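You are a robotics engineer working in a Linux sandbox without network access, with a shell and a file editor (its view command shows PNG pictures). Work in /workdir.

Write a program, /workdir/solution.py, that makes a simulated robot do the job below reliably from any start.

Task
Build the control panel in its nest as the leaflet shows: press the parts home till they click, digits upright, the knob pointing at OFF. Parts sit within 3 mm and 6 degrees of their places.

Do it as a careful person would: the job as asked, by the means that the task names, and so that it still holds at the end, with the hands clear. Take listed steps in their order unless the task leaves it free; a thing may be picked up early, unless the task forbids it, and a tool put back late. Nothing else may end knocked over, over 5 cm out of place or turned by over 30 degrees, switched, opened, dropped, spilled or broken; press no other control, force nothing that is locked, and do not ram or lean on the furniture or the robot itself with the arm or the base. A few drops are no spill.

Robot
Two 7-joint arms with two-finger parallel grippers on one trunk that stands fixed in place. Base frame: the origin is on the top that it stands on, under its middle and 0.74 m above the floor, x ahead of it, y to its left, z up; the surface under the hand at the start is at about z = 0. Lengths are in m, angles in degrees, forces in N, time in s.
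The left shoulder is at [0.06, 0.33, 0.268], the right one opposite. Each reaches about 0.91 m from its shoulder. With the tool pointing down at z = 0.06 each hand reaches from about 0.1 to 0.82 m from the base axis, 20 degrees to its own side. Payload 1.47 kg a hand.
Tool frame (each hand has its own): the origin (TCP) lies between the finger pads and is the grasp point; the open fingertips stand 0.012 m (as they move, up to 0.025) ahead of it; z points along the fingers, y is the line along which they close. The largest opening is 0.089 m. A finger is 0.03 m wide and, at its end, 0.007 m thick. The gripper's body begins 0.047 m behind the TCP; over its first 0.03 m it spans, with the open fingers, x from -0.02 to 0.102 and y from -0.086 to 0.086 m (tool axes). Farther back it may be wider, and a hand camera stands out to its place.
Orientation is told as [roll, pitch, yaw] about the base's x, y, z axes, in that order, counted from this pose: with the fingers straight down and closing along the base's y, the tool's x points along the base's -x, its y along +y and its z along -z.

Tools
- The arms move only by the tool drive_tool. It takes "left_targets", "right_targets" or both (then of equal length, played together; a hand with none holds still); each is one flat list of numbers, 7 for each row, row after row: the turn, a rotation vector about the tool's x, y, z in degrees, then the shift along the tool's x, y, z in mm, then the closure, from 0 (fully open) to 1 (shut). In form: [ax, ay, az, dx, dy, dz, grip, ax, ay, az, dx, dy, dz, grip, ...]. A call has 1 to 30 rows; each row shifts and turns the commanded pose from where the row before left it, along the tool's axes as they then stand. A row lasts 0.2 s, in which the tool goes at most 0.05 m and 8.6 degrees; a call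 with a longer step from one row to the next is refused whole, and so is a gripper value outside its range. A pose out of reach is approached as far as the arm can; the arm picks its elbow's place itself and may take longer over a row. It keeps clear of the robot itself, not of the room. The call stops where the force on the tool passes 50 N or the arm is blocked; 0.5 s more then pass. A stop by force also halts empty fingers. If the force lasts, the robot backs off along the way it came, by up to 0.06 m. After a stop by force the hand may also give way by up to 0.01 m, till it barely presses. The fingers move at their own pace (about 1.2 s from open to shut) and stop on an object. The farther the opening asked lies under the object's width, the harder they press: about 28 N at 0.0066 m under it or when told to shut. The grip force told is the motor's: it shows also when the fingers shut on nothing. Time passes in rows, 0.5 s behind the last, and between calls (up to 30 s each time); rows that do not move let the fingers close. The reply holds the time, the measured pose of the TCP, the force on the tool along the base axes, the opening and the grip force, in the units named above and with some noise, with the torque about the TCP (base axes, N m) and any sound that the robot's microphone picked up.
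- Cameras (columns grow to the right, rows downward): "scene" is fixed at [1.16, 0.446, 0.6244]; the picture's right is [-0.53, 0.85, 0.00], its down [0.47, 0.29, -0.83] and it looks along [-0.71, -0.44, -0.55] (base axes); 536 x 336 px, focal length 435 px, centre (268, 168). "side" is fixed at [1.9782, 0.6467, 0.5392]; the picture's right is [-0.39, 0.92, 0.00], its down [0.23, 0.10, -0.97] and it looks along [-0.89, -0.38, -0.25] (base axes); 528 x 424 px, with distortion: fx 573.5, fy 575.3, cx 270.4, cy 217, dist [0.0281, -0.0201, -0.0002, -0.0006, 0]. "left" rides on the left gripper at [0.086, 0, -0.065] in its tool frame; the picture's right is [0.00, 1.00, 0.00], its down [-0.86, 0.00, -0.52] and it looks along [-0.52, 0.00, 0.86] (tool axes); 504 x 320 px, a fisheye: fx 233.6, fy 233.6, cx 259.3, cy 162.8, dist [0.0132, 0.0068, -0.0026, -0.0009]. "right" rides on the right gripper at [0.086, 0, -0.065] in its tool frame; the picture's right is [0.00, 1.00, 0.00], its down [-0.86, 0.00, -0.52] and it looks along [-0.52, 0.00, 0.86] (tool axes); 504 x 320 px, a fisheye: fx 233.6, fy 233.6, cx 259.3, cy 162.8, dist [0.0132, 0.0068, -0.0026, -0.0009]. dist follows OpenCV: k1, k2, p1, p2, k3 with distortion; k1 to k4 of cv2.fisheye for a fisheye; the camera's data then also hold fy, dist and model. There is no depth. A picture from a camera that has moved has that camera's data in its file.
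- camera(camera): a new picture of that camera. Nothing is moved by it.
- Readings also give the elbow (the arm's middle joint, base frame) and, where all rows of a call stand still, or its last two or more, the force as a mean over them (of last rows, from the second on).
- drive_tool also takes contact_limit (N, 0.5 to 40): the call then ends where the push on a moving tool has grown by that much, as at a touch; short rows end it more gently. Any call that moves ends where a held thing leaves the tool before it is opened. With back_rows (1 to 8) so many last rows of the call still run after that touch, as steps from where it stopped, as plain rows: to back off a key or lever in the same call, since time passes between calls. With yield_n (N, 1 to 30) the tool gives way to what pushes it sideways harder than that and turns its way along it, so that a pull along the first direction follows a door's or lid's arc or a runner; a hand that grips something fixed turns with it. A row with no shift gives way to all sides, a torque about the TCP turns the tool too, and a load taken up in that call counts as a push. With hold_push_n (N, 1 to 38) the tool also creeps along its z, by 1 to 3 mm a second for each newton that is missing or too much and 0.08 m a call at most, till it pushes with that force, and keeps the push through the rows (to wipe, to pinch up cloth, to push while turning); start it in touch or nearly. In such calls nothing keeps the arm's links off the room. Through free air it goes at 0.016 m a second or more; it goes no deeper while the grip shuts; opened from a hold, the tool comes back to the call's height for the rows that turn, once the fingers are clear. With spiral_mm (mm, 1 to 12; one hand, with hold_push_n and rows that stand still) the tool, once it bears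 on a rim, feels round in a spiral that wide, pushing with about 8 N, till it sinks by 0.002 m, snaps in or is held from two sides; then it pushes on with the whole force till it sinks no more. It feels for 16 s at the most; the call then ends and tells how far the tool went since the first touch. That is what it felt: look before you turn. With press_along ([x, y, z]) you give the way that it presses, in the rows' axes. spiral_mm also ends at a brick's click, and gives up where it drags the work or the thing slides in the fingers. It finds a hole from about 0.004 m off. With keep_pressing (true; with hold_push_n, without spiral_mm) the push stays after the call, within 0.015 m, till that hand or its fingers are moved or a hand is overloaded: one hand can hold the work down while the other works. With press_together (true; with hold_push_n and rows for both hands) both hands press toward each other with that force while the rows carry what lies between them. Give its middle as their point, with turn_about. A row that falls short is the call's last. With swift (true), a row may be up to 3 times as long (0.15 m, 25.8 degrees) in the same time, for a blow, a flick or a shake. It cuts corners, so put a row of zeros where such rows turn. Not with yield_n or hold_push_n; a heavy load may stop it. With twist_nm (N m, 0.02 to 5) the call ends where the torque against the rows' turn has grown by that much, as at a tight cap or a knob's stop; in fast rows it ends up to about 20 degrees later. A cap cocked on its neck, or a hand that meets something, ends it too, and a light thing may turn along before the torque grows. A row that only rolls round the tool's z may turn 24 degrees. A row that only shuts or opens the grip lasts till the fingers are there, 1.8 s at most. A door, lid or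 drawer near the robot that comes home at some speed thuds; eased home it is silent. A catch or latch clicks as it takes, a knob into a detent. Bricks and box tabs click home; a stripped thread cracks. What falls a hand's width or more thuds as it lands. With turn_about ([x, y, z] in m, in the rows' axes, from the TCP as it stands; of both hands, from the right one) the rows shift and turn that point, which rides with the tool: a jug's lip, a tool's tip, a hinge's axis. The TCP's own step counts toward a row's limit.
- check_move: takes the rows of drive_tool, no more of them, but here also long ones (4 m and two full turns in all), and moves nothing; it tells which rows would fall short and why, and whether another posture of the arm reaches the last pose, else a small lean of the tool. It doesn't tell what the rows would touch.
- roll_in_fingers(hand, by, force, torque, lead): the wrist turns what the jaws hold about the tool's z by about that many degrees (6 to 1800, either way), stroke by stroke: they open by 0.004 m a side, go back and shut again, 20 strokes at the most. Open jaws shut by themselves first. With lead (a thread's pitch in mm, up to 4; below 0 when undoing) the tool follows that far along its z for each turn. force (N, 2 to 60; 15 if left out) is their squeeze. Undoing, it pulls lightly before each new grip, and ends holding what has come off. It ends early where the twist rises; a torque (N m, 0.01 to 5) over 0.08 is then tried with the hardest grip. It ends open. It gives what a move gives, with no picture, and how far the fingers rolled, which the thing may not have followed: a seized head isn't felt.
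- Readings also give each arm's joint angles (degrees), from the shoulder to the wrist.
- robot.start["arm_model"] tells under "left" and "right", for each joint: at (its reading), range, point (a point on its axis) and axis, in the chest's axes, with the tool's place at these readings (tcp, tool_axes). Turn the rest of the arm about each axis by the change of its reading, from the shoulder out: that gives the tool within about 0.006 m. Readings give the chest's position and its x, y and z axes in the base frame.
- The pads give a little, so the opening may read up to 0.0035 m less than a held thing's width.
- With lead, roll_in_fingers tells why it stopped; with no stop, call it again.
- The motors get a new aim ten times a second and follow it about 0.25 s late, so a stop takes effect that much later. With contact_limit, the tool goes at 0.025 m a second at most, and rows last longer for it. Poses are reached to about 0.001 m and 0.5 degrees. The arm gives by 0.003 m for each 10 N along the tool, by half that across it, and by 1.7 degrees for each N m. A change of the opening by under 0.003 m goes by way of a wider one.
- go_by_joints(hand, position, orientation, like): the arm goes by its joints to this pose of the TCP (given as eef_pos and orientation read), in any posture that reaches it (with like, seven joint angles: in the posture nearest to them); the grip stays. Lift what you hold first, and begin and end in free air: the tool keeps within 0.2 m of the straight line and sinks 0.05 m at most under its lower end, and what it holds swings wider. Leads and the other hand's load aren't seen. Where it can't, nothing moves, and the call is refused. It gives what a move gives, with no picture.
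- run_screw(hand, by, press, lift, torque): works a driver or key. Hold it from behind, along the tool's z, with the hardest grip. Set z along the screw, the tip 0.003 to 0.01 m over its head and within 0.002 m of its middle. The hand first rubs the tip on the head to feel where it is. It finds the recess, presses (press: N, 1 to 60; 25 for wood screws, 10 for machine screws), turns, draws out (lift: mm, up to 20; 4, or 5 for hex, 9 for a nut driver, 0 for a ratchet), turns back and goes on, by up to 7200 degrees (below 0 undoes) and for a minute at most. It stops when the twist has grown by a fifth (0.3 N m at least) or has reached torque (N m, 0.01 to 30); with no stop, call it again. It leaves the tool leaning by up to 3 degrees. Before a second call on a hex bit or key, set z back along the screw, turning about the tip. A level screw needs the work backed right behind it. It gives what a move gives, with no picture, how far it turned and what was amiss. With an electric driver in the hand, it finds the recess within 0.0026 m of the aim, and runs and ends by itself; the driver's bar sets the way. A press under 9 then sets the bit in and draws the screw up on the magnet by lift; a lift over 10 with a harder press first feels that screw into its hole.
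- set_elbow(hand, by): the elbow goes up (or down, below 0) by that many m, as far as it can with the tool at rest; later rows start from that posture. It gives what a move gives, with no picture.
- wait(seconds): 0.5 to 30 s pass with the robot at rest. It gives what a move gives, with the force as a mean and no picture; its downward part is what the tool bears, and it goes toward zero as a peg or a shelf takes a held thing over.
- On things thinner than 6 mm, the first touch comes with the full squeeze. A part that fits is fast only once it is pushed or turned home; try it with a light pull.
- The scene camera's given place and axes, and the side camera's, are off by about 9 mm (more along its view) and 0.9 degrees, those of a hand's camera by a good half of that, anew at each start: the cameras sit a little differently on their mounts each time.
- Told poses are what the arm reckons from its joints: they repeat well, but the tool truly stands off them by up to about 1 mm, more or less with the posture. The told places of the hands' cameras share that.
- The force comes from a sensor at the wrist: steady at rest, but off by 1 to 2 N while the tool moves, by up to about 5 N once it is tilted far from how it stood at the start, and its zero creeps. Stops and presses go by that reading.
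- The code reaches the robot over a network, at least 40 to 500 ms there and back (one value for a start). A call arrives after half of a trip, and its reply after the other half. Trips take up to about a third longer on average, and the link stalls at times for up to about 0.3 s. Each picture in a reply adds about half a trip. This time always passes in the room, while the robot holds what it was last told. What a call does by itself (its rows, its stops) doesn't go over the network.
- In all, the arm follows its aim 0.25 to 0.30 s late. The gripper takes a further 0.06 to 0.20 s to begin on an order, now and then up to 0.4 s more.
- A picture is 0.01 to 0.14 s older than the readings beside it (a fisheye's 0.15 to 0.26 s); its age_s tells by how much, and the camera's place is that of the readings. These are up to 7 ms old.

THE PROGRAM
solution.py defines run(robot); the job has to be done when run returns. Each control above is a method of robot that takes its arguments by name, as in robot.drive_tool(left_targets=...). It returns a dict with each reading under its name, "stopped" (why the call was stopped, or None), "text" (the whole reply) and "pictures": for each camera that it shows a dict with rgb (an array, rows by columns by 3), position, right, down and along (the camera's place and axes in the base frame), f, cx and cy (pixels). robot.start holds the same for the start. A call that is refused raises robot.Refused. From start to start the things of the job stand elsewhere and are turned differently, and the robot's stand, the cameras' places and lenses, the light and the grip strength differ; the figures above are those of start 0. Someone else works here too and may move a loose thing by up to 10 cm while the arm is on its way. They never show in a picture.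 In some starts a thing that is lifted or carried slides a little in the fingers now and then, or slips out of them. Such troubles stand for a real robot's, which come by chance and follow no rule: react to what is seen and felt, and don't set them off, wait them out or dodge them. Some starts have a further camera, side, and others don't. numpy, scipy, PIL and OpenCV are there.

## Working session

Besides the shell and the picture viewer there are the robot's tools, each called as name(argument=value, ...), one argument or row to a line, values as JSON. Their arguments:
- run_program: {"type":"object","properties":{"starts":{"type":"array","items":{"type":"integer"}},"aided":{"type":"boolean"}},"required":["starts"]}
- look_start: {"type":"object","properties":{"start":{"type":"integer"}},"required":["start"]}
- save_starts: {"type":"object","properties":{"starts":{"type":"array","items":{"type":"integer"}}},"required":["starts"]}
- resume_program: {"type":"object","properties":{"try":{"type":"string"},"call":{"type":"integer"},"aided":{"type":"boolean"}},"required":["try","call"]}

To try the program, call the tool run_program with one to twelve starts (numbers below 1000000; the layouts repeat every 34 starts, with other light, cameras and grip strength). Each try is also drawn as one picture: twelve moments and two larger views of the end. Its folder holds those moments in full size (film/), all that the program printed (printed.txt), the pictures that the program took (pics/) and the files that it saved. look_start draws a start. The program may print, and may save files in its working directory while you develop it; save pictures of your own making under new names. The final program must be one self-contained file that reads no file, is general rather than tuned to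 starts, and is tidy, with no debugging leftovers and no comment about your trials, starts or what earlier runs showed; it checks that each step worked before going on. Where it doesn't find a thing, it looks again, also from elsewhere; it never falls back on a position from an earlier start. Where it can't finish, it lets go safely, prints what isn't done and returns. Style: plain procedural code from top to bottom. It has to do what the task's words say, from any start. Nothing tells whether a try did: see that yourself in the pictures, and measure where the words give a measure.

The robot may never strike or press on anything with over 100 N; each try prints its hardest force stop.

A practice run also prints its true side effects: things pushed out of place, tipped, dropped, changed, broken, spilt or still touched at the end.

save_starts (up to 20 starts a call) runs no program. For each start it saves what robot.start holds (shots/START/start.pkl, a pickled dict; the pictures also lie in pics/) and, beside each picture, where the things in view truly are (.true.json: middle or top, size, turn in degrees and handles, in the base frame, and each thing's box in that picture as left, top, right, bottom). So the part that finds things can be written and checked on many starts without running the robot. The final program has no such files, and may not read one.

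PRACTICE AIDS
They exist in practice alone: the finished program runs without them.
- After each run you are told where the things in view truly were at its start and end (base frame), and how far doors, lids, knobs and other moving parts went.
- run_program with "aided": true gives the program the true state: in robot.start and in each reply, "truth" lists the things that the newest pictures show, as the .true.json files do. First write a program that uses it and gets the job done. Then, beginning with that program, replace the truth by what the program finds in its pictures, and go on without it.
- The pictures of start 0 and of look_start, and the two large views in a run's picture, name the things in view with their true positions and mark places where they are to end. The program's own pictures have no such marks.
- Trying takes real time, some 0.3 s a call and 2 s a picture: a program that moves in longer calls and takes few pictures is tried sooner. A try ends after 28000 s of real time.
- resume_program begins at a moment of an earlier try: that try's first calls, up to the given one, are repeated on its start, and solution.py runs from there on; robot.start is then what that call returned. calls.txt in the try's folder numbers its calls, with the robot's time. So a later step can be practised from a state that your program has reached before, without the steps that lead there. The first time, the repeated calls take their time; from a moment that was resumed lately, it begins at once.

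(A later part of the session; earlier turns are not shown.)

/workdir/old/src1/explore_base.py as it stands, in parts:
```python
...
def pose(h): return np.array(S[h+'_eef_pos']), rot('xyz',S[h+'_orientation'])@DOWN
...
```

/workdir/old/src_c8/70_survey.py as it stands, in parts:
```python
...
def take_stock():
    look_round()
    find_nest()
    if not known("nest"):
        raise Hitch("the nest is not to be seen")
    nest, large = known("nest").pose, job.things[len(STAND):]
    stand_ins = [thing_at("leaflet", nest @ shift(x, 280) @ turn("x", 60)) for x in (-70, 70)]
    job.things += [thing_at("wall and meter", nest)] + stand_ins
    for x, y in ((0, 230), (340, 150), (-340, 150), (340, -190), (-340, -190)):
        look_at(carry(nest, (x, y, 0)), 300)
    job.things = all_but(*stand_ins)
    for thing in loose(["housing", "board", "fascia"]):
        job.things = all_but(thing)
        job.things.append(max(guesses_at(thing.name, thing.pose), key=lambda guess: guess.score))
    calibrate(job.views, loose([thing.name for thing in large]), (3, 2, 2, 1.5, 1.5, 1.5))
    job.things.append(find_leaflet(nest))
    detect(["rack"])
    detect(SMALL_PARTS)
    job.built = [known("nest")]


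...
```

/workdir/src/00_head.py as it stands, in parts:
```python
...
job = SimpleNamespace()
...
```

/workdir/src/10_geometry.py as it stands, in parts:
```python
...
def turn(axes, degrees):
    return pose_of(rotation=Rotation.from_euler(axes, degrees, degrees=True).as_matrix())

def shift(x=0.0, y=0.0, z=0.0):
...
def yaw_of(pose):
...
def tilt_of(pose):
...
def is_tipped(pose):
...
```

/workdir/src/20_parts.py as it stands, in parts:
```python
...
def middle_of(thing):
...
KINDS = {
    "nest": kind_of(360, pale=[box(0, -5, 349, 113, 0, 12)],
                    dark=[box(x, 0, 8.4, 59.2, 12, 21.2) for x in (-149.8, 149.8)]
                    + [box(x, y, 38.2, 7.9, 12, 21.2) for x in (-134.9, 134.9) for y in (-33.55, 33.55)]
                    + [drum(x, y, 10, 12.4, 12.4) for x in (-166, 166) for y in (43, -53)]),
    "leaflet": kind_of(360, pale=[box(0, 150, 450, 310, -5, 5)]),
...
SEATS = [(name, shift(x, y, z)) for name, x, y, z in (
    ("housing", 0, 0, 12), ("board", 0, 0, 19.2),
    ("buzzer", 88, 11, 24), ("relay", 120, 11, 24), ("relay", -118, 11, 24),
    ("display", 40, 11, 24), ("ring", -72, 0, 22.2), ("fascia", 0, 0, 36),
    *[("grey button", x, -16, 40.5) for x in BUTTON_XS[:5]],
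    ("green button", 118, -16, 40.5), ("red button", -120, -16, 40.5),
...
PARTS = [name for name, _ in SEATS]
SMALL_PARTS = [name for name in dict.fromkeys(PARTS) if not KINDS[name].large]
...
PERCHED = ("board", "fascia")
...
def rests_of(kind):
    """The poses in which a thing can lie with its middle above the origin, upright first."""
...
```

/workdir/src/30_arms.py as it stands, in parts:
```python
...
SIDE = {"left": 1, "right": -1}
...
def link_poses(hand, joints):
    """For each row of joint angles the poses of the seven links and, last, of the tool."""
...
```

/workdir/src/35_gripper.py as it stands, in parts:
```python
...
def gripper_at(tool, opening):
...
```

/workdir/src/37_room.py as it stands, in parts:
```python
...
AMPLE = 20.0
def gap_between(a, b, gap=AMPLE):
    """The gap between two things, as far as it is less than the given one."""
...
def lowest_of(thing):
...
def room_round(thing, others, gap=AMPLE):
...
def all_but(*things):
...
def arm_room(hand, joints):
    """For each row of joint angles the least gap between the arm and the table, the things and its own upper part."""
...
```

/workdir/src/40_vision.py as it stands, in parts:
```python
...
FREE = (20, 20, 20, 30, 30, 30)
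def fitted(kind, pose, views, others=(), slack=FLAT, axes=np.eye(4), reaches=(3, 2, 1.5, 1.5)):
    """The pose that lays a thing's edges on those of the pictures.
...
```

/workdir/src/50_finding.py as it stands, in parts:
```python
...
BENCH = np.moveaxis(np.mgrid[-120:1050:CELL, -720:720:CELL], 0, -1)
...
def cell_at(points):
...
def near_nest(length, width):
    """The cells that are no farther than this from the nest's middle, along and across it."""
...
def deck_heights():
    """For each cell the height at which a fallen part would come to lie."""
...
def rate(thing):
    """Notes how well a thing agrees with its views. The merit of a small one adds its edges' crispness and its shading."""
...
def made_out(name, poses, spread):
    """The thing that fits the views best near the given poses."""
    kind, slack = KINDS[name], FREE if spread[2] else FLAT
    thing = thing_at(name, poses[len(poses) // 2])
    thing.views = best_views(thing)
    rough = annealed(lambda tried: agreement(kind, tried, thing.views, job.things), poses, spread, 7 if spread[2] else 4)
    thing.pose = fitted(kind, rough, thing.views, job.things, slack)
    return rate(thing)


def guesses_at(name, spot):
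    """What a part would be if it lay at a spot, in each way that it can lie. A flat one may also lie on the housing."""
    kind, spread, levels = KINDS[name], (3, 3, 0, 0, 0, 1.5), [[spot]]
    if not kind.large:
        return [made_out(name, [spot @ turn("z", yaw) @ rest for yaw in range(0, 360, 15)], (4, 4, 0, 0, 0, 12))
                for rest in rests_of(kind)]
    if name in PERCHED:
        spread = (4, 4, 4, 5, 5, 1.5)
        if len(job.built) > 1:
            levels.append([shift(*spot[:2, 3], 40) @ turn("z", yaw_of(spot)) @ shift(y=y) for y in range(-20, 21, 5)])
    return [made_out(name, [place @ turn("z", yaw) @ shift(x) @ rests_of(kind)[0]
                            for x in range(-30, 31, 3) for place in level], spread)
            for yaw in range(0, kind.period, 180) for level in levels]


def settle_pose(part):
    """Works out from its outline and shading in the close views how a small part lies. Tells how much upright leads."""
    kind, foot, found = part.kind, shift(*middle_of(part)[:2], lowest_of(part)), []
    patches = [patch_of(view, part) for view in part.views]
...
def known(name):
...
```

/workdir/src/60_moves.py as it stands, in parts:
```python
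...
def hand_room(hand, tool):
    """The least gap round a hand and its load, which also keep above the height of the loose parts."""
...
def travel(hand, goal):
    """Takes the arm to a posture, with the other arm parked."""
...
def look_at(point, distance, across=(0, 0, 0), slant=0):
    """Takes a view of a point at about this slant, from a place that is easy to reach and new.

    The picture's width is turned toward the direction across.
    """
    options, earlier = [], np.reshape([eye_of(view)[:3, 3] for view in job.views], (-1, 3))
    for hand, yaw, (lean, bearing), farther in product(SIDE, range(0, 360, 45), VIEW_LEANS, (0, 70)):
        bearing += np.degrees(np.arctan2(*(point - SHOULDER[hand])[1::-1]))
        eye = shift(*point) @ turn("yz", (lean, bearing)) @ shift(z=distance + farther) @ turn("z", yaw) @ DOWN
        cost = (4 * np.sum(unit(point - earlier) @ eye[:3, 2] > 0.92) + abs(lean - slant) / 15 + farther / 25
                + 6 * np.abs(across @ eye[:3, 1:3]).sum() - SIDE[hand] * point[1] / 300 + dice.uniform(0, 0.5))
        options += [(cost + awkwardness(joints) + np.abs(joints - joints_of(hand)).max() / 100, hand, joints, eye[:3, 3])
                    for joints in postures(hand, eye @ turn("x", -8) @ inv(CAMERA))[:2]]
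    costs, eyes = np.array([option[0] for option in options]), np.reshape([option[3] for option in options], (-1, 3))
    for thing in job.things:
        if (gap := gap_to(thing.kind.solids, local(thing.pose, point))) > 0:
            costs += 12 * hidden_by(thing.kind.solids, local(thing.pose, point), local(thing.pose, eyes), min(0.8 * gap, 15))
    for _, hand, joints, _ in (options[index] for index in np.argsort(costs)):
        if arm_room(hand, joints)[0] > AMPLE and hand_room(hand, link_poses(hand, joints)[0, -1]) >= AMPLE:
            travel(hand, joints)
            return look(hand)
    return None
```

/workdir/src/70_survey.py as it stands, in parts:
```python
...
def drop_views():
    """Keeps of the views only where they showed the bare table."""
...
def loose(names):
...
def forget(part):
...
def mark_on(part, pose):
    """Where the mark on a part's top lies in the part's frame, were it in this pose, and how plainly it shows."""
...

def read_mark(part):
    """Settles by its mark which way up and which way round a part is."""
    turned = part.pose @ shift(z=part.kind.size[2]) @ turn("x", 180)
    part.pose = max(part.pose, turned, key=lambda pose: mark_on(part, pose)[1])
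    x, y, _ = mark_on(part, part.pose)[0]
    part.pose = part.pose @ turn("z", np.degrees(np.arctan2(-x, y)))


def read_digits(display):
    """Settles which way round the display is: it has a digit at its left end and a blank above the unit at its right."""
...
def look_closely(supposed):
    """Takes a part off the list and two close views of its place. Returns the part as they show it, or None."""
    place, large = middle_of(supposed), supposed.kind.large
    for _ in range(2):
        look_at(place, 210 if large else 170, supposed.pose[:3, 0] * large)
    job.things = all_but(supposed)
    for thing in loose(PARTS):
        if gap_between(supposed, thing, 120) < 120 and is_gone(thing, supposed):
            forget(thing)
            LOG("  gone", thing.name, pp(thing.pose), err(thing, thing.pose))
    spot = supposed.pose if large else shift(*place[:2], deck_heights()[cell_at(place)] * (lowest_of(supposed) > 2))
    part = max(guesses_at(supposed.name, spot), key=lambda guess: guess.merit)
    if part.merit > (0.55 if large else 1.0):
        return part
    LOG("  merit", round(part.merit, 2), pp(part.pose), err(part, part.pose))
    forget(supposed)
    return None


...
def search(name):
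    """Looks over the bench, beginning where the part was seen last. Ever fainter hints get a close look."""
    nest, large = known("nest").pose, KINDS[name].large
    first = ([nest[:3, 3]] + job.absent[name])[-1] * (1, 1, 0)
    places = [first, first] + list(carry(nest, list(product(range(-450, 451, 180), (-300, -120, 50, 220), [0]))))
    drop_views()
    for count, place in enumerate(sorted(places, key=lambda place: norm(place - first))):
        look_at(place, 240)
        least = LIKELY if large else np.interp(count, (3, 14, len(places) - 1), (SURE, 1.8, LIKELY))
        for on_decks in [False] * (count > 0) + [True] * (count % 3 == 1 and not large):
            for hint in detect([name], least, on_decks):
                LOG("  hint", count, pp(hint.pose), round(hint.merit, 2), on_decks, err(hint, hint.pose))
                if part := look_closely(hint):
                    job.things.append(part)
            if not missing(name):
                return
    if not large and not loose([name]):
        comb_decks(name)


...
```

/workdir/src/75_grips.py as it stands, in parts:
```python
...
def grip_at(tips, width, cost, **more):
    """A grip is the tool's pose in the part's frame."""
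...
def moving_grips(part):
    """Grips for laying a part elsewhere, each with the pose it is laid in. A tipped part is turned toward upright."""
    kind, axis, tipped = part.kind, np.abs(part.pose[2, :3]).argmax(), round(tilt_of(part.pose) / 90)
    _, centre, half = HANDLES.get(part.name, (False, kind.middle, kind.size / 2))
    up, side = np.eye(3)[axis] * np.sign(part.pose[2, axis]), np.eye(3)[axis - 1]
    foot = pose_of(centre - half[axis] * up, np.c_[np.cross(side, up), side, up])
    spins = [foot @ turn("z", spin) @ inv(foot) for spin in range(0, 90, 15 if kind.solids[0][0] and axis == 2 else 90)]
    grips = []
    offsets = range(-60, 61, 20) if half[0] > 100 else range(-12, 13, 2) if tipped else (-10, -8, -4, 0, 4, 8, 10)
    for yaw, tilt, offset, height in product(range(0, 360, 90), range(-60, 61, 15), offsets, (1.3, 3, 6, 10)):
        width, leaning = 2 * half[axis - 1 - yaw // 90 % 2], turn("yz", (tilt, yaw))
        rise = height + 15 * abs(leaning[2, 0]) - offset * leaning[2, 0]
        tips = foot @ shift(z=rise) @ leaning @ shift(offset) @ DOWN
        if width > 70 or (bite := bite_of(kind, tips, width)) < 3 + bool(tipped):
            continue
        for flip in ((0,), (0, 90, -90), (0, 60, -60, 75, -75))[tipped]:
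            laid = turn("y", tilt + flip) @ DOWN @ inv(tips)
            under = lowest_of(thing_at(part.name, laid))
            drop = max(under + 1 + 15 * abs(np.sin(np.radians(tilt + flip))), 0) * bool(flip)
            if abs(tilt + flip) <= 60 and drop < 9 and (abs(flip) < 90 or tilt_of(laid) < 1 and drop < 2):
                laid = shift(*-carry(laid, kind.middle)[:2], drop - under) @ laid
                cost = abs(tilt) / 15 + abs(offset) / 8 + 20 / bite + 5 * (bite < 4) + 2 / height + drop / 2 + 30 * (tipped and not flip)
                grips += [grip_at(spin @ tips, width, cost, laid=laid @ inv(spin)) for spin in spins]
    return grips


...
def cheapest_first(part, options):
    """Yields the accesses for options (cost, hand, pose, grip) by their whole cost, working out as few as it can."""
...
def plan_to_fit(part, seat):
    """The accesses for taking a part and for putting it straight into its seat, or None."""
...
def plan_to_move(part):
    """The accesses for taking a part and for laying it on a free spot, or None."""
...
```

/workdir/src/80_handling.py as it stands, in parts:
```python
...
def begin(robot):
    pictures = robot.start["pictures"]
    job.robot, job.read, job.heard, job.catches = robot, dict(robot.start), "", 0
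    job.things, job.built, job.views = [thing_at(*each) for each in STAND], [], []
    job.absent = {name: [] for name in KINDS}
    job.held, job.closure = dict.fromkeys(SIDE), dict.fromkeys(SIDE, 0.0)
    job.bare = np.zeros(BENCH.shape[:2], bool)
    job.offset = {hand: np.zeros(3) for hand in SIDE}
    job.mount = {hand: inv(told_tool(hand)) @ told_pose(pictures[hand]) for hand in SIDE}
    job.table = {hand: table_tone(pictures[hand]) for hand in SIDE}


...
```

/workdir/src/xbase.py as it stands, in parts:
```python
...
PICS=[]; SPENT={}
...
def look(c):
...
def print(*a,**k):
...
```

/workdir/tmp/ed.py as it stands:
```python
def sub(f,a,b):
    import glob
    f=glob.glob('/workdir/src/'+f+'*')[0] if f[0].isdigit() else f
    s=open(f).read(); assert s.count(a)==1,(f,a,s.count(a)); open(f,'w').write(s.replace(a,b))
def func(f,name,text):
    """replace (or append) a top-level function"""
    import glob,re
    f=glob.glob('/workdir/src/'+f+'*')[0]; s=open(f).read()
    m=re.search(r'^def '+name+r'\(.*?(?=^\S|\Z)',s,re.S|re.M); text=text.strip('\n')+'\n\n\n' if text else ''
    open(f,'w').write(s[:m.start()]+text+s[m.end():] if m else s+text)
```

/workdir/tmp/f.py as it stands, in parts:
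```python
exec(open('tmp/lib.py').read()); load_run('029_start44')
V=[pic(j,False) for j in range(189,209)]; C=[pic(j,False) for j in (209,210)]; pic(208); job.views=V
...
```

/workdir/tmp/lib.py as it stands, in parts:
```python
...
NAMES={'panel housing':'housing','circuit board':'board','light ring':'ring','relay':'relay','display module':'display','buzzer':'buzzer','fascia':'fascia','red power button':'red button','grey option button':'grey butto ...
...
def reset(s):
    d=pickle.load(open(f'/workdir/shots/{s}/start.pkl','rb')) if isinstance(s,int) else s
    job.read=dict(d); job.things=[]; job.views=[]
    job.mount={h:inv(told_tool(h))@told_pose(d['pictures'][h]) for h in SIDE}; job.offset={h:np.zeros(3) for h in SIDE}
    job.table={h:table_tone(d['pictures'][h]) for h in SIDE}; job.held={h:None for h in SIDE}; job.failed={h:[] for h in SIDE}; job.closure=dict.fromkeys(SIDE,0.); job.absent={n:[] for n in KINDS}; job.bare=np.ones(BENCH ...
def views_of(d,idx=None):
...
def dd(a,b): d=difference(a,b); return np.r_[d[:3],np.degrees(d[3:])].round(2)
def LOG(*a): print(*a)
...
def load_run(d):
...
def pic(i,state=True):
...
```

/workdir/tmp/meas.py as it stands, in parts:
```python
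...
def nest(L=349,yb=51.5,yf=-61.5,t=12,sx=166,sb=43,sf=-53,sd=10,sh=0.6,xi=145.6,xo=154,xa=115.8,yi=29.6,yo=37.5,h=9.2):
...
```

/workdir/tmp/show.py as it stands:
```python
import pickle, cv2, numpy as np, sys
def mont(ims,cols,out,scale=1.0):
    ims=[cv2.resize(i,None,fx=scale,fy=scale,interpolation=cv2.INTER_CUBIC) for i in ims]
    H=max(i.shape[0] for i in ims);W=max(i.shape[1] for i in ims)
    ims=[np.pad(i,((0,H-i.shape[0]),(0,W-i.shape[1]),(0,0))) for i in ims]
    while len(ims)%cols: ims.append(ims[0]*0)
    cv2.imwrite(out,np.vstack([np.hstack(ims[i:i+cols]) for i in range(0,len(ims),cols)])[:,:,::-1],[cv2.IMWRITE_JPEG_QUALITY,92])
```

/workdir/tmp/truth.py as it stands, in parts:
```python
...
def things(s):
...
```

View /workdir/tmp/a.jpg

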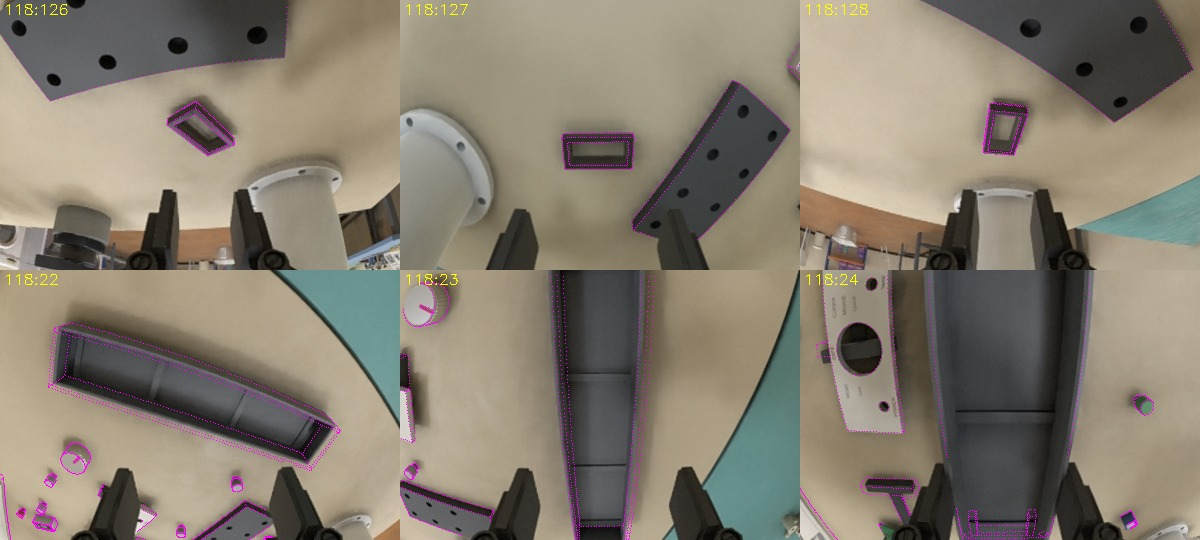

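```bash
cd /workdir; cat > tmp/e.py <<'EOF'
from ed import *
func('50','guesses_at','''
def guesses_at(name, spot):
    """What a thing would be if it lay at a spot, in each way that it can lie.

    Once the work has begun, a large part may have come to lie on the table or on top of the housing.
    """
    kind, rests = KINDS[name], rests_of(KINDS[name])
    if not kind.large:
        return [made_out(name, [spot @ turn("z", yaw) @ rest for yaw in range(0, 360, 15)], (4, 4, 0, 0, 0, 12))
                for rest in rests]
    level, askew, handled = (3, 3, 0, 0, 0, 1.5), (4, 4, 4, 5, 5, 1.5), job.built and name in PARTS
    ways = [(spot, rests, askew if handled or name in PERCHED else level)]
    if handled:
        ways += [(shift(*spot[:2, 3], z) @ turn("z", yaw_of(spot)), [shift(y=y) for y in range(-20, 21, 5)], spread)
                 for z, spread in ((0, level), (38, askew))]
    return [made_out(name, [place @ turn("z", yaw) @ shift(x) @ rest for x in range(-30, 31, 3) for rest in rests], spread)
            for yaw in range(0, kind.period, 180) for place, rests, spread in ways]
''')
func('70','read_mark','''
def read_mark(part):
    """Settles by its mark which way up a part is and, if it is upright, which way round."""
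    turned = part.pose @ shift(z=part.kind.size[2]) @ turn("x", 180)
    part.pose = max(part.pose, turned, key=lambda pose: mark_on(part, pose)[1])
    if not is_tipped(part.pose):
        x, y, _ = mark_on(part, part.pose)[0]
        part.pose = part.pose @ turn("z", np.degrees(np.arctan2(-x, y)))
''')
sub('70','''            forget(thing)
            LOG("  gone"''','''            job.things = all_but(thing)
            job.vanished[thing.name].append(thing)
            LOG("  gone"''')
sub('70','''    first = ([nest[:3, 3]] + job.absent[name])[-1] * (1, 1, 0)
''','''    while job.vanished[name]:
        drop_views()
        if (part := look_closely(job.vanished[name].pop())) and (large or room_round(part, job.things) > -2.5):
            job.things.append(part)
            return
    first = ([nest[:3, 3]] + job.absent[name])[-1] * (1, 1, 0)
''')
sub('80','''    job.absent = {name: [] for name in KINDS}
''','''    job.absent, job.vanished = ({name: [] for name in KINDS} for _ in range(2))
''')
sub('60','''    for _, hand, joints, _ in (options[index] for index in np.argsort(costs)):
        if arm_room(hand, joints)[0] > AMPLE and hand_room(hand, link_poses(hand, joints)[0, -1]) >= AMPLE:
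            travel(hand, joints)
            return look(hand)
    return None
''','''    barred = []
    for _, hand, joints, _ in (options[index] for index in np.argsort(costs)):
        if len(barred) > 2 or any(np.abs(joints - other).max() < 40 for other in barred):
            continue
        if arm_room(hand, joints)[0] > AMPLE and hand_room(hand, link_poses(hand, joints)[0, -1]) >= AMPLE:
            with suppress(Hitch):
                travel(hand, joints)
                return look(hand)
            LOG("  barred", hand, joints.round())
            barred.append(joints)
    return None
''')
sub('tmp/lib.py','job.bare=np.ones(BENCH.shape[:2],bool)','job.bare=np.ones(BENCH.shape[:2],bool); job.built=[]; job.vanished={n:[] for n in KINDS}')
EOF
PYTHONPATH=tmp python tmp/e.py
cat > tmp/t8.py <<'EOF'
exec(open('/workdir/tmp/lib.py').read())
import re
runs=sorted(glob.glob('runs/0[34]*/log.txt')); runs=[r for r in runs if r[5:8] in('032','040','041')][int(sys.argv[1])::2]
for f in runs:
    load_run(f[:-8]); o=f[5:-8]
    for l in open(f):
        m=re.match(r'\d+/(\d+) (HOUSING|BOARD|FASCIA) ',l)
        if not m: continue
        i,name=int(m.group(1)),m.group(2).lower()
        pic(i); ref=known(name)
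        if not ref: continue
        ref=ref.pose
        job.views=[pic(i-2),pic(i-1)]; sup=known(name); job.things=all_but(sup); job.built=[1]
        G=guesses_at(name,sup.pose); k=int(np.argmax([g.merit for g in G])); g=G[k]
        d=dd(ref,g.pose); 
        if name=='housing' and abs(yaw_of(inv(ref)@g.pose))>90: d=dd(ref,g.pose@turn('z',180))
        o+=f" | {name[0]}{k%3} {g.merit:.2f}"+(f" {d.round(1)}" if np.abs(d).max()>0.8 else '')
    print(o,flush=True)
EOF
(python tmp/t8.py 0 > tmp/o0 2>&1 & python tmp/t8.py 1 > tmp/o1 2>&1; wait); cat tmp/o0 tmp/o1
```

```text
032_start52 | h0 0.69 [-0.2 -0.  -1.4 -0.5  0.1 -0. ] | b0 0.82 | f0 0.94 | f0 0.94
032_start56 | h1 0.67 [ 0.2 -0.3  0.4 -0.8 -0.  -0. ] | b0 0.69 [ 0.2 -0.2 -0.1  1.4  0.3  0. ] | f1 0.93 [-0.  -0.2  0.2 -1.   0.   0. ]
032_start58 | b0 0.82 | h0 0.75 [-0.6 -0.4 -0.3 -1.1  1.4 -0. ] | b1 0.83 | f0 0.93
032_start61 | h1 0.70 [-0.1 -0.4  0.4 -1.2  0.1  0. ] | b0 0.77 [-0.1 -0.1 -0.2 -3.1  1.   0. ] | f0 0.93
032_start73 | f0 0.91 | b0 0.79 | h0 0.72 [ 0.1 -0.3 -0.8 -0.5  0.1 -0. ] | b0 0.82 | f1 0.94 | f1 0.94
040_start47 | h0 0.69 [14.9 -9.5 -5.1 -0.3  5.  -1.6] | b0 0.77 [-0.2  0.1 -0.2  3.   0.2 -0. ] | f0 0.93
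040_start63 | h0 0.72 | h0 0.74 [ 0.2 -0.7  1.3  0.2  0.3  0.1] | b0 0.76 [ 0.2  0.   0.1  1.2 -0.   0.1] | f0 0.93
040_start65 | f0 0.90 | h1 0.69 [ 1.6 -0.8  1.2 -0.4  1.2 -0.2] | b0 0.74 [-0.  -0.   0.1  0.8  0.  -0. ] | f0 0.93 | f0 0.93
040_start68 | h0 0.70 [ 0.5 -0.3 -0.8 -0.8 -0.9 -0. ] | b0 0.77 [-0.   0.   0.2  1.6 -0.1  0. ] | f0 0.92
041_start110 | h0 0.71 [ 0.6 -0.4 -2.2  0.8  0.2  0.3] | b0 0.72 | b0 0.72 | f0 0.88
041_start113 | h0 0.75 [ 0.4 -0.6 -0.5 -1.3  0.2 -0. ] | h0 0.75 [ 0.2 -0.5 -0.7 -1.1  0.1 -0. ] | b0 0.72 | f0 0.93
041_start117 | f0 0.90 | h0 0.74 | b0 0.79
041_start123 | h0 0.73 [ 0.  -0.4 -0.7 -1.   0.  -0. ] | b0 0.80 | f0 0.93
041_start135 | h0 0.73 [-0.4 -0.6 -0.5 -1.2 -0.3  0. ] | b2 0.75 [ 0.2 -0.2  3.8  3.8 -0.9 -0.1] | f0 0.92
032_start54 | h0 0.73 [ 0.  -0.5 -0.4 -1.2  0.1  0. ] | b0 0.72 [ 0.3  0.  -0.9 -3.7 -2.1 -0. ] | b0 0.73 [ 0.5 -0.2 -1.9 -7.2 -5.6 -0.2] | f0 0.94
032_start57 | b2 0.73 [-0.2  0.1  3.2  1.2  5.4  0.2] | h0 0.69 | b0 0.72 | f0 0.67 [ 25.5  -7.1 -20.8  -0.5  -1.6   0.5] | f0 0.70 [  4.8  -4.3 -13.6   0.   -6.1   2. ] | f0 0.69 [ 4.4 -0.  -0.1  0.1  0.  -0. ] | f0 0.65 [ -1.6   4.7  14.6 -10.   54.5 171.3]
032_start59 | h0 0.72 [ 0.1  0.2 -0.8 -0.2 -0.   0. ] | b0 0.79 [ 0.  -0.1 -0.1  0.1  2.   0. ] | f0 0.93
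032_start70 | b0 0.71 | h0 0.69 [-0.7  0.4 -2.  -0.   0.1 -0. ] | b0 0.76 [-0.2 -0.2 -1.  -0.5  0.3 -0.1] | b1 0.76 [0.1 0.4 2.  0.6 0.1 0. ] | f0 0.93
040_start43 | b0 0.80 [-0.  -0.  -0.1 -0.9  0.3  0. ] | h1 0.72 [-0.3 -0.2  0.1 -0.9  0.5  0.1] | b1 0.80 | b0 0.78 | f0 0.93
040_start62 | b0 0.78 | h0 0.72 [-0.2 -0.4  0.  -1.1 -0.   0. ] | b1 0.74 [ 0.2  0.4  2.2  7.2 -1.8  0.2] | f0 0.92 | f2 0.92 [  -8.     4.3   30.7  -22.   -12.9 -178. ] | f2 0.92 [   1.4    5.    31.7  -24.5  -13.4 -177.3] | f2 0.92 [   2.1    8.5   29.9  -22.5  -17.  -176.1] | f2 0.92 [  -0.3    7.1   25.4  -20.4  -16.  -176.6] | f0 0.93
040_start64 | b0 0.76 [-0.1  0.   0.8 -0.8  1.3  0.1] | h0 0.68 | b0 0.83 | f0 0.92
040_start66 | h1 0.72 [-0.2 -0.4 -0.3 -1.   0.1 -0. ] | b0 0.74 [-0.2  0.5 -0.8  2.2 -0.2  0. ] | b0 0.76 | f0 0.93
040_start91 | b0 0.74 | h0 0.72 [ 1.  -2.  -2.8 -3.2  1.3 -0.5] | b1 0.76 [-0.4  0.1 -0.2 -4.7 -0.3 -0. ] | f0 0.93
041_start112 | b0 0.76 | h0 0.71 [ 0.5 -3.4 -2.3 -6.5  0.4 -0.1] | h0 0.76 [-0.8 -3.  -3.8 -4.2  0.4 -0.2] | b1 0.82 [-0.   0.2  0.6 -0.9 -0.2  0. ] | f0 0.92
041_start116 | h0 0.72 [-0.  -0.7 -0.7 -1.7  0.2 -0. ] | b0 0.82 [ 0.1  0.1  0.2  2.2  0.1 -0. ] | f0 0.93 [-0.1  0.3 -0.8  1.9  0.2  0.1]
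041_start118 | h0 0.68 [-0.1 -0.5 -1.6 -0.2 -0.2 -0. ] | h1 0.71 [-11.7   0.3  -8.9  -0.1   0.    0.3] | h1 0.72 [-7.8 -3.8 -7.6  0.2  0.  -0.2] | h0 0.70 [-9.8  0.2 -7.6  0.5  0.5  0.1] | b0 0.77 | f0 0.93
041_start128 | h0 0.70 [ 0.8 -1.3 -1.6  1.8 -3.3  1.1] | b0 0.79 [ 0.   0.3 -1.4  0.5 -9.2  0.2] | f0 0.91
```

```bash
cd /workdir; cat > tmp/t8.py <<'EOF'
exec(open('/workdir/tmp/lib.py').read())
import re
runs=sorted(glob.glob('runs/0[34]*/log.txt')); runs=[r for r in runs if r[5:8] in('032','040','041')][int(sys.argv[1])::2]
for f in runs:
    load_run(f[:-8]); o=f[5:-8]
    for l in open(f):
        m=re.match(r'\d+/(\d+) (HOUSING|BOARD) ',l)
        if not m: continue
        i,name=int(m.group(1)),m.group(2).lower()
        pic(i); ref=known(name)
        if not ref: continue
        T=[t for t in PICS[i-1]['truth'] or [] if NAMES.get(t['name'])==name]
        if name=='board' and not T: continue
        job.views=[pic(i-2),pic(i-1)]; sup=known(name); job.things=all_but(sup); job.built=[1]
        G=guesses_at(name,sup.pose)[:3]
        if name=='housing': o+=f" | h {G[0].merit-G[1].merit:+.3f}"
        else: o+=f" | b true {T[0]['tilt']} ref {tilt_of(ref.pose):.0f}: "+' '.join(f"{g.merit:.2f}/{tilt_of(g.pose):.0f}/{norm(1000*np.array(T[0]['centre'])-middle_of(g)):.1f}" for g in G)
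    print(o,flush=True)
EOF
(python tmp/t8.py 0 > tmp/o0 2>&1 & python tmp/t8.py 1 > tmp/o1 2>&1; wait); cat tmp/o0 tmp/o1
```

```text
032_start52 | h +0.004 | b true 15 ref 15: 0.82/15/1.0 0.66/0/7.5 0.52/9/27.2
032_start56 | h +0.000 | b true 0 ref 0: 0.71/5/2.9 0.55/0/14.3 0.67/5/4.3
032_start58 | b true 13 ref 13: 0.82/13/0.4 0.59/0/11.6 0.64/4/9.8 | h +0.005 | b true 0 ref 0: 0.83/0/1.0 0.84/0/0.9 0.52/4/26.7
032_start61 | h -0.000 | b true 0 ref 4: 0.77/1/1.3 0.65/0/13.1 0.64/8/10.4
032_start73 | b true 0 ref 0: 0.79/1/0.7 0.61/0/13.6 0.58/10/20.0 | h -0.006 | b true 0 ref 1: 0.82/1/1.0 0.81/0/0.9 0.55/14/33.9
040_start47 | h +0.028 | b true 0 ref 3: 0.77/1/1.2 0.62/0/12.3 0.64/7/16.5
040_start63 | h +0.011 | h +0.002 | b true 4 ref 4: 0.76/5/0.8 0.67/0/9.6 0.61/3/10.8
040_start65 | h -0.000 | b true 0 ref 0: 0.75/1/0.5 0.56/0/13.9 0.58/15/24.2
040_start68 | h +0.006 | b true 3 ref 3: 0.77/3/1.5 0.69/0/11.1 0.59/13/22.9
041_start110 | h +0.014
041_start113 | h +0.006 | h +0.003
041_start117 | h +0.003
041_start123 | h +0.011
041_start135 | h +0.000
032_start54 | h +0.008 | b true 3 ref 3: 0.72/4/1.2 0.69/0/7.5 0.43/16/28.7 | b true 3 ref 2: 0.73/9/2.5 0.69/0/6.5 0.52/15/17.7
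032_start57 | b true 4 ref 4: 0.67/2/4.6 0.60/0/10.5 0.67/16/10.9 | h +0.024 | b true 0 ref 0: 0.72/1/2.0 0.71/0/0.5 0.51/12/20.8
032_start59 | h +0.011 | b true 2 ref 3: 0.78/2/0.6 0.74/0/3.5 0.50/4/29.0
032_start70 | b true 0 ref 1: 0.72/0/1.4 0.57/0/13.2 0.60/5/10.9 | h +0.003 | b true 0 ref 0: 0.76/0/1.3 0.76/0/0.5 0.58/16/24.0 | b true 0 ref 1: 0.74/2/1.6 0.76/0/1.2 0.60/12/20.0
040_start43 | b true 0 ref 2: 0.80/2/1.2 0.58/0/14.3 0.65/6/15.6 | h -0.002 | b true 0 ref 0: 0.79/2/1.4 0.80/0/0.7 0.59/8/24.1 | b true 0 ref 0: 0.77/0/1.3 0.77/0/0.7 0.45/16/33.2
040_start62 | b true 0 ref 0: 0.78/0/0.9 0.64/0/13.0 0.68/5/8.1 | h +0.001 | b true 0 ref 7: 0.74/0/1.1 0.74/0/0.6 0.54/13/26.9
040_start64 | b true 4 ref 5: 0.77/3/0.8 0.69/0/8.0 0.66/10/8.9 | h +0.007 | b true 0 ref 0: 0.83/0/1.0 0.83/0/0.9 0.52/9/27.8
040_start66 | h +0.002 | b true 3 ref 3: 0.77/3/0.5 0.69/0/6.6 0.50/11/21.4 | b true 0 ref 0: 0.75/0/0.7 0.75/0/0.8 0.52/18/31.7
040_start91 | b true 4 ref 4: 0.74/4/1.1 0.66/0/10.6 0.65/17/11.7 | h +0.008 | b true 0 ref 5: 0.73/2/1.4 0.76/0/0.5 0.50/13/21.2
041_start112 | h +0.014 | h -0.005
041_start116 | h +0.004
041_start118 | h +0.013 | h +0.007 | h -0.005 | h +0.007
041_start128 | h +0.038
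```

```bash
cd /workdir; cat > tmp/e.py <<'EOF'
from ed import *
sub('50','''    """The thing that fits the views best near the given poses."""''','''    """The thing that fits the views best near the given poses. It takes a clearly better fit to make it lie askew."""''')
sub('50','''    thing.pose = fitted(kind, rough, thing.views, job.things, slack)
    return rate(thing)
''','''    thing.pose = fitted(kind, rough, thing.views, job.things, slack)
    rate(thing)
    if slack is FREE:
        thing.merit -= 0.02 if name in PERCHED else 0.06
    return thing
''')
EOF
PYTHONPATH=tmp python tmp/e.py; cat tmp/x2h.py | head -40; cat tmp/t4.py; cat tmp/fake.py
```

```text
def setup(robot):
    global knob,seat,h
    f=open('/workdir/runs/032_start54/pics.pkl','rb')
    while f.peek(1): p=pickle.load(f)[0]
    S=pickle.loads(p['state']); st=pickle.load(open('/workdir/runs/032_start54/start.pkl','rb'))
    spy=Spy(robot); spy.start=st; begin(spy); job.read=dict(p['S']); job.mount=S['mount']; job.offset=S['offset']
    job.things=[SimpleNamespace(kind=KINDS[t['name']],views=[],**t) for t in S['things']]; job.failed={x:[] for x in SIDE}
    job.built=[known('fascia')]; h='right'; job.closure[h]=1-27/WIDEST; knob=known('knob'); seat=seat_pose(SEATS[-1][1])
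    note(spy.wait(seconds=.5))
def say(tag):
    print(tag,tool_pose(h)[:3,3].round(1),opening_of(h),job.read[h+'_wrist_force'],job.heard,'STOP'*bool(job.read['stopped'])); job.heard=''
# planner dry run on the surveyed layouts
exec(open('tmp/lib.py').read()); exec(open('tmp/ev.py').read())
def load(d):
  s=int(d.split('start')[1]); reset(s); f=f'tmp/all{s}.pkl'
  if os.path.exists(f): job.mount,job.offset,job.things=pickle.load(open(f,'rb'))
  else:
    V=job.views=views_of(d); job.mount,job.offset,job.things=pickle.load(open(f'tmp/big{s}.pkl','rb'))
    job.things=[t for t in job.things if t.name not in('leaflet','rack')]
    for t in job.things: t.kind=KINDS[t.name]
    job.things+=[find_leaflet(known('nest').pose)]; detect(['rack']); detect(SMALL_PARTS)
    for t in job.things: t.views=[]
    pickle.dump((job.mount,job.offset,job.things),open(f,'wb'))
  for t in job.things:
    t.kind=KINDS[t.name]
    if 'button' not in t.name and tilt_of(t.pose)>80: t.pose=shift(*middle_of(t)[:2])@turn('z',yaw_of(t.pose))
  return s
exec(open('tmp/fake.py').read())
def look(h): v=SimpleNamespace(hand=h,tool=told_tool(h)); job.views.append(v); return v
def sim(p,take,put,o):
  try:
    job.views=[]; n=len(job.robot.log)
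    for k in range(2):
      if not look_at(middle_of(p),210 if p.kind.large else 170,p.pose[:3,0]*p.kind.large): o.append('NOVIEW')
    h=take.hand; travel(h,take.joints); job.robot.w[h]=take.grip.width; note(job.robot.state()); p.in_hand=inv(take.grip.tool); job.held[h]=p
    travel(h,put.joints)
  except Hitch as e: o.append(f'HITCH {e}')
  job.held=dict.fromkeys(SIDE)
def one(d):
  s=load(d); N=known('nest').pose; o=[]; job.robot=Fake(job.read); job.robot.q=dict(PARKED); job.heard=''; note(job.robot.state())
  for name,seat in SEATS:
    for k in range(5):
      t0=time.time()
      C=[t for t in job.things if t.name==name and not t.seated]
      if not C: o.append('?'+name); break
      p=C[0]; B=[t for t in all_but(p) if t.name in PARTS and not t.seated and gap_between(t,thing_at(name,N@seat))<8]
      pl=not B and plan_to_fit(p,N@seat)
      if pl: sim(p,*pl,o); p.pose=N@seat; p.seated=True; o.append(f"{name[:4]}:{pl[0].cost:.0f}+{pl[1].cost:.0f}"+f"({time.time()-t0:.0f}s)"*(time.time()-t0>3)); break
      if B: p=B[0]
      pl=plan_to_move(p)
      if not pl: o.append(f'STUCK {p.name} ({time.time()-t0:.0f}s)'); job.things=all_but(p); continue
      o.append(f"[{p.name[:4]} {tilt_of(p.pose):.0f}>{tilt_of(pl[1].pose):.0f} t{180-tilt_of(pl[0].pose@pl[0].grip.tool):.0f} {pl[0].cost:.0f}+{pl[1].cost:.0f} {time.time()-t0:.0f}s]"); sim(p,*pl,o); p.pose=pl[1].pose
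      if 95<tilt_of(p.pose)<150: p.pose=shift(*middle_of(p)[:2])@turn('z',90+np.degrees(np.arctan2(p.pose[1,2],p.pose[0,2])))@rests_of(p.kind)[1]
  print(s,len(job.robot.log),*[x for x in o if ':' not in x],flush=True)
if __name__=='__main__':
  from multiprocessing import Pool
  R=Pool(2).map(one,sorted(glob.glob('runs/01[78]_*')),1)
class Fake:
    """kinematic stand-in for the robot"""
    class Refused(Exception): pass
    def __init__(s,start): s.start=start; s.q={h:np.array(start[h+'_joint angles']) for h in SIDE}; s.w={h:WIDEST for h in SIDE}; s.n=0; s.log=[]
    def state(s):
        r={'stopped':None,'text':'','time':s.n}; s.n+=1
        for h in SIDE:
            T=link_poses(h,s.q[h])[0,-1]; r[h+'_eef_pos']=T[:3,3]/1000; r[h+'_orientation']=Rotation.from_matrix((T@DOWN)[:3,:3]).as_euler('xyz',degrees=True); r[h+'_joint angles']=s.q[h]; r[h+'_width']=s.w[h]/1000
        return r
    def go_by_joints(s,hand,position,orientation,like): s.log.append((hand,s.q[hand],np.array(like))); s.q[hand]=np.array(like); return s.state()
    def wait(s,seconds): return s.state()
    def camera(s,camera): return s.start
```

```bash
cd /workdir; cat > tmp/t10.py <<'EOF'
# Monte-Carlo: a dropped part in a random rest; can the planner get it home?
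exec(open('/workdir/tmp/lib.py').read())
import re
seed=int(sys.argv[1]); R=np.random.default_rng(seed); T0=time.time()
runs=[r for r in sorted(glob.glob('runs/04[01]*/log.txt')) if '117' not in r and '135' not in r]
while time.time()-T0<float(sys.argv[2]):
    f=R.choice(runs); load_run(f[:-8])
    E=[(int(m.group(1)),m.group(2).lower()) for l in open(f) if (m:=re.match(r'\d+/(\d+) ([A-Z ]+) \[',l)) and m.group(2).lower() in SMALL_PARTS]
    for rep in range(4):
        name=R.choice(SMALL_PARTS); C=[e for e in E if e[1]==name]; i=C[R.integers(len(C))][0]
        pic(i); job.failed={h:[] for h in SIDE}; N=known('nest').pose; job.bare=near_nest(520,330)&(BENCH[...,0]<900)
        k=sum(t.seated for t in job.things); 
        if SEATS[k][0]!=name or not loose([name]): continue
        goal=N@SEATS[k][1]; p=loose([name])[0]; a=middle_of(p); floor=deck_heights()
        for _ in range(200):
            xy=a+(goal[:3,3]-a)*R.uniform()+R.normal(0,40,3); rests=rests_of(p.kind); r=R.integers(len(rests))
            p.pose=shift(*xy[:2],floor[cell_at(xy)])@turn('z',R.uniform(0,360))@rests[r]
            if room_round(p,all_but(p))>-0.5: break
        o=f"{f[9:-8]}:{i} {name} r{r} at {middle_of(p).round()} "; t0=time.time()
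        for k in range(8):
            if plan_to_fit(p,goal): o+=' OK'; break
            pl=plan_to_move(p)
            if not pl: o+=' STUCK near '+str([t.name+'*'*t.seated for t in all_but(p) if gap_between(p,t,30)<30]); break
            p.pose=pl[1].pose; o+=f">{tilt_of(p.pose):.0f}"
            if 95<tilt_of(p.pose)<150: p.pose=shift(*middle_of(p)[:2])@turn('z',90+np.degrees(np.arctan2(p.pose[1,2],p.pose[0,2])))@rests[1]
            elif tilt_of(p.pose)<5: p.pose=shift(*middle_of(p)[:2])@turn('z',yaw_of(p.pose))
        else: o+=' LOOP'
        print(o,round(time.time()-t0),flush=True)
EOF
(python tmp/t10.py 0 240 > tmp/o0 2>&1 & python tmp/t10.py 1 240 > tmp/o1 2>&1; wait); cat tmp/o0 tmp/o1 | wc -l; cat tmp/o0 tmp/o1 | grep -v " OK"; cat tmp/o0 tmp/o1 | grep " OK" | sed 's/.*\] *//; s/ [0-9]*$//' | sort | uniq -c
```

```text
72
start118:117 green button r1 at [278.  30.   8.]  STUCK near ['nest'] 5
start123:96 green button r2 at [41. 55.  9.]  STUCK near ['pole foot', 'tray'] 24
start68:52 display r1 at [ 604. -232.   10.]  STUCK near [] 35
     16 >0 OK
     21 >120>0 OK
      1 >180>120>0 OK
      9 >90>0 OK
     22 OK
```

```bash
cd /workdir; sed -i 's|            if not pl: o+=|            if not pl: pickle.dump((f,i,name,p.pose),open(f"tmp/stuck_{f[14:-8]}_{i}.pkl","wb")); o+=|' tmp/t10.py
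cat > tmp/t8.py <<'EOF'
exec(open('/workdir/tmp/lib.py').read())
for run,i,name,xy in (('040_start68',52,'display',(604,-232)),('041_start118',117,'green button',(278,30))):
  if sys.argv[1]!=name[0]: continue
  load_run(run); pic(i); job.bare=near_nest(520,330)&(BENCH[...,0]<900); p=loose([name])[0]
  for yaw in range(0,360,30):
    p.pose=shift(*xy)@turn('z',yaw)@rests_of(p.kind)[1]
    options = [(grip.cost, hand, p.pose, grip) for grip in moving_grips(p) for hand in SIDE]
    T=list(islice(cheapest_first(p, options), 12)); t0=time.time(); pl=plan_to_move(p)
    print(name,yaw,round(room_round(p,all_but(p)),1),'plan',bool(pl),round(time.time()-t0),[(t.hand[0],round(tilt_of(t.grip.laid)),round(180-tilt_of(t.grip.laid@t.grip.tool)),round(lowest_of(gripper_at(t.grip.laid@t.grip.tool,t.grip.width)))) for t in T] if not pl else '',flush=True)
EOF
(python tmp/t8.py d > tmp/o0 2>&1 & python tmp/t8.py g > tmp/o1 2>&1; wait); cat tmp/o0 tmp/o1
```

```text
display 0 20.0 plan False 29 [('r', 0, 60, -47), ('r', 0, 60, -45), ('r', 0, 60, -47), ('r', 0, 60, -44), ('r', 0, 60, -45), ('r', 0, 60, -47), ('r', 0, 60, -45), ('r', 0, 60, -44), ('r', 0, 60, -42), ('r', 0, 60, -44), ('r', 0, 60, -42), ('r', 0, 60, -42)]
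display 30 20.0 plan True 3 
display 60 20.0 plan True 3 
display 90 20.0 plan True 3 
display 120 20.0 plan True 5 
display 150 20.0 plan True 3 
display 180 20.0 plan False 28 [('l', 0, 60, -47), ('r', 0, 60, -47), ('l', 0, 60, -45), ('r', 0, 60, -45), ('l', 0, 60, -47), ('r', 0, 60, -47), ('l', 0, 60, -44), ('r', 0, 60, -44), ('l', 0, 60, -45), ('r', 0, 60, -45), ('l', 0, 60, -47), ('r', 0, 60, -47)]
display 210 20.0 plan True 10 
display 240 20.0 plan False 29 [('l', 0, 60, -47), ('l', 0, 60, -45), ('r', 0, 60, -47), ('l', 0, 60, -47), ('r', 0, 60, -45), ('l', 0, 60, -44), ('r', 0, 60, -47), ('l', 0, 60, -45), ('l', 0, 60, -47), ('l', 0, 45, -16), ('l', 0, 60, -45), ('r', 0, 60, -44)]
display 270 20.0 plan True 3 
display 300 20.0 plan True 3 
display 330 20.0 plan False 29 [('r', 0, 60, -47), ('r', 0, 60, -45), ('r', 0, 60, -47), ('r', 0, 60, -44), ('r', 0, 60, -45), ('r', 0, 60, -47), ('r', 0, 60, -45), ('r', 0, 60, -44), ('r', 0, 60, -42), ('r', 0, 60, -44), ('r', 0, 60, -42), ('r', 0, 60, -42)]
green button 0 3.6 plan True 3 
green button 30 0.1 plan False 4 []
green button 60 -0.4 plan False 4 []
green button 90 2.1 plan True 3 
green button 120 -0.4 plan False 4 []
green button 150 0.2 plan False 4 []
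green button 180 3.7 plan True 3 
green button 210 2.9 plan False 4 []
green button 240 1.2 plan True 3 
green button 270 2.1 plan True 3 
green button 300 1.2 plan True 3 
green button 330 2.9 plan False 4 []
```

```bash
cd /workdir; cat > tmp/e.py <<'EOF'
from ed import *
sub('75','''                grips += [grip_at(spin @ tips, width, cost, laid=laid @ inv(spin)) for spin in spins]
''','''                if lowest_of(gripper_at(laid @ grip_at(tips, width, cost).tool, width)) > 0.8:
                    grips += [grip_at(spin @ tips, width, cost, laid=laid @ inv(spin)) for spin in spins]
''')
sub('tmp/t10.py','xy=a+(goal[:3,3]-a)*R.uniform()+R.normal(0,40,3)','xy=a+(goal[:3,3]-a)*(seed%2)+R.normal(0,40,3)')
EOF
PYTHONPATH=tmp python tmp/e.py
(python tmp/t10.py 2 300 > tmp/o0 2>&1 & python tmp/t10.py 3 300 > tmp/o1 2>&1; wait); wc -l tmp/o0 tmp/o1; grep -v " OK" tmp/o0 tmp/o1; cat tmp/o0 tmp/o1 | grep " OK" | sed 's/.*\] *//; s/ [0-9]*$//' | sort | uniq -c
```

```text
  76 tmp/o0
  48 tmp/o1
 124 total
tmp/o0:start110:113 green button r1 at [131. -32.   8.]  STUCK near ['tray'] 2
tmp/o0:start64:97 grey button r1 at [117.   7.   7.]  STUCK near ['tray', 'knob'] 2
tmp/o0:start63:56 display r0 at [ 934. -100.   10.]  STUCK near [] 1
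tmp/o1:start123:33 buzzer r0 at [317.  18.  31.]  STUCK near ['nest', 'housing*', 'board*'] 20
     23 >0 OK
     37 >120>0 OK
     20 >90>0 OK
     40 OK
```

```bash
cd /workdir; grep -E "^[0-9]+/[0-9]+ [A-Z ]+ \[.*tilt (9|1[0-9])[0-9]\." runs/02[5-9]*/log.txt runs/0[34]*/log.txt | sed -E 's/runs.(.*).log.txt:[0-9/]+ ([A-Z ]+) \[.*yaw [-0-9.]+ tilt ([0-9]+)\..*/\2 \3 \1/' | sort | uniq -c | grep -v "GREY"; grep -B4 -A8 "lost its load" runs/041_start112/log.txt | cut -c1-150
```

```text
      1 BUZZER 180 041_start117
      2 BUZZER 90 025_start33
     22 BUZZER 90 041_start117
      1 GREEN BUTTON 180 040_start64
      2 GREEN BUTTON 90 026_start48
      2 GREEN BUTTON 90 040_start64
      2 GREEN BUTTON 90 041_start116
      1 RED BUTTON 180 040_start43
      2 RED BUTTON 90 029_start60
      1 RED BUTTON 90 040_start43
      2 RED BUTTON 90 041_start128
      1 RELAY 90 026_start33
314/55  laid [0.9 -0.2 0.2 -0.3 0. 0.2] [-0.4, 0.6, 1.3]
324/57 RELAY [423.7 134.4 -0. ] yaw 120.7 tilt 0.0 0.69 2.28 578 
333/58  hover [0.2 -0.1 -0. -0. 0. 0. ] [0.69] 
338/58  grip [-0.2 0.2 0.2 -0.1 0. 0.1] 0.1
341/58 HITCH the right arm was stopped or lost its load
348/60  hint 1 [529.5 32.4 -0. ] yaw 154.8 tilt 0.0 2.88 False 
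366/64 RELAY [529.5 31.2 0. ] yaw 154.1 tilt 0.0 0.69 2.22 641 
376/65  hover [0.1 0.4 -0. -0. 0. 0.1] [0.73] 
381/65  grip [0.4 -0.2 -0.5 0. -0. -0.2] 0.1
385/66  in hand [-0.1 0.7 0.1 -0. 0.7 0.6] [0.67] 
389/66  base [-0.7 -0.1 -0.1] touch [0.6 0.4 0.3] [-0.4, -0.7, 0.3] heard: snap
393/67  seated [0.1 0.6 0.3] [0.76] heard: snap 
399/69 DISPLAY [703.3 -96.3 -0. ] yaw 26.3 tilt 0.0 0.63 1.83 688 
404/70  hover [-0.5 -0. -0. 0. 0. 0.1] [0.52] 
409/70  grip [-0.2 -0.1 -0. -0.3 -0. 0. ] -0.1
412/70 HITCH the right arm was stopped or lost its load
418/72  hint 1 [697.2 -92.6 -0. ] yaw 32.2 tilt 0.0 2.51 False 
432/76 DISPLAY [697.9 -92.5 -0. ] yaw 32.0 tilt 0.0 0.63 1.81 737 
437/77  hover [-0.8 -0.3 -0. 0. 0. -0.3] [0.58] 
442/77  grip [-0.5 0. -0. -0. -0. 0.3] -0.1
448/78  in hand [0.2 -0.2 0.1 0. 0. -0.6] [0.81] 
450/78  base [-0.1 0.6 0.2] touch [-0.3 -0.1 0.1] [-0.5, -0.7, 1.0] heard: snap
454/79  seated [0.4 0.2 -0.4] [0.66] heard: snap 
461/81 RING [701.7 -13. -0. ] yaw -154.9 tilt 0.0 0.87 2.29 781 
```

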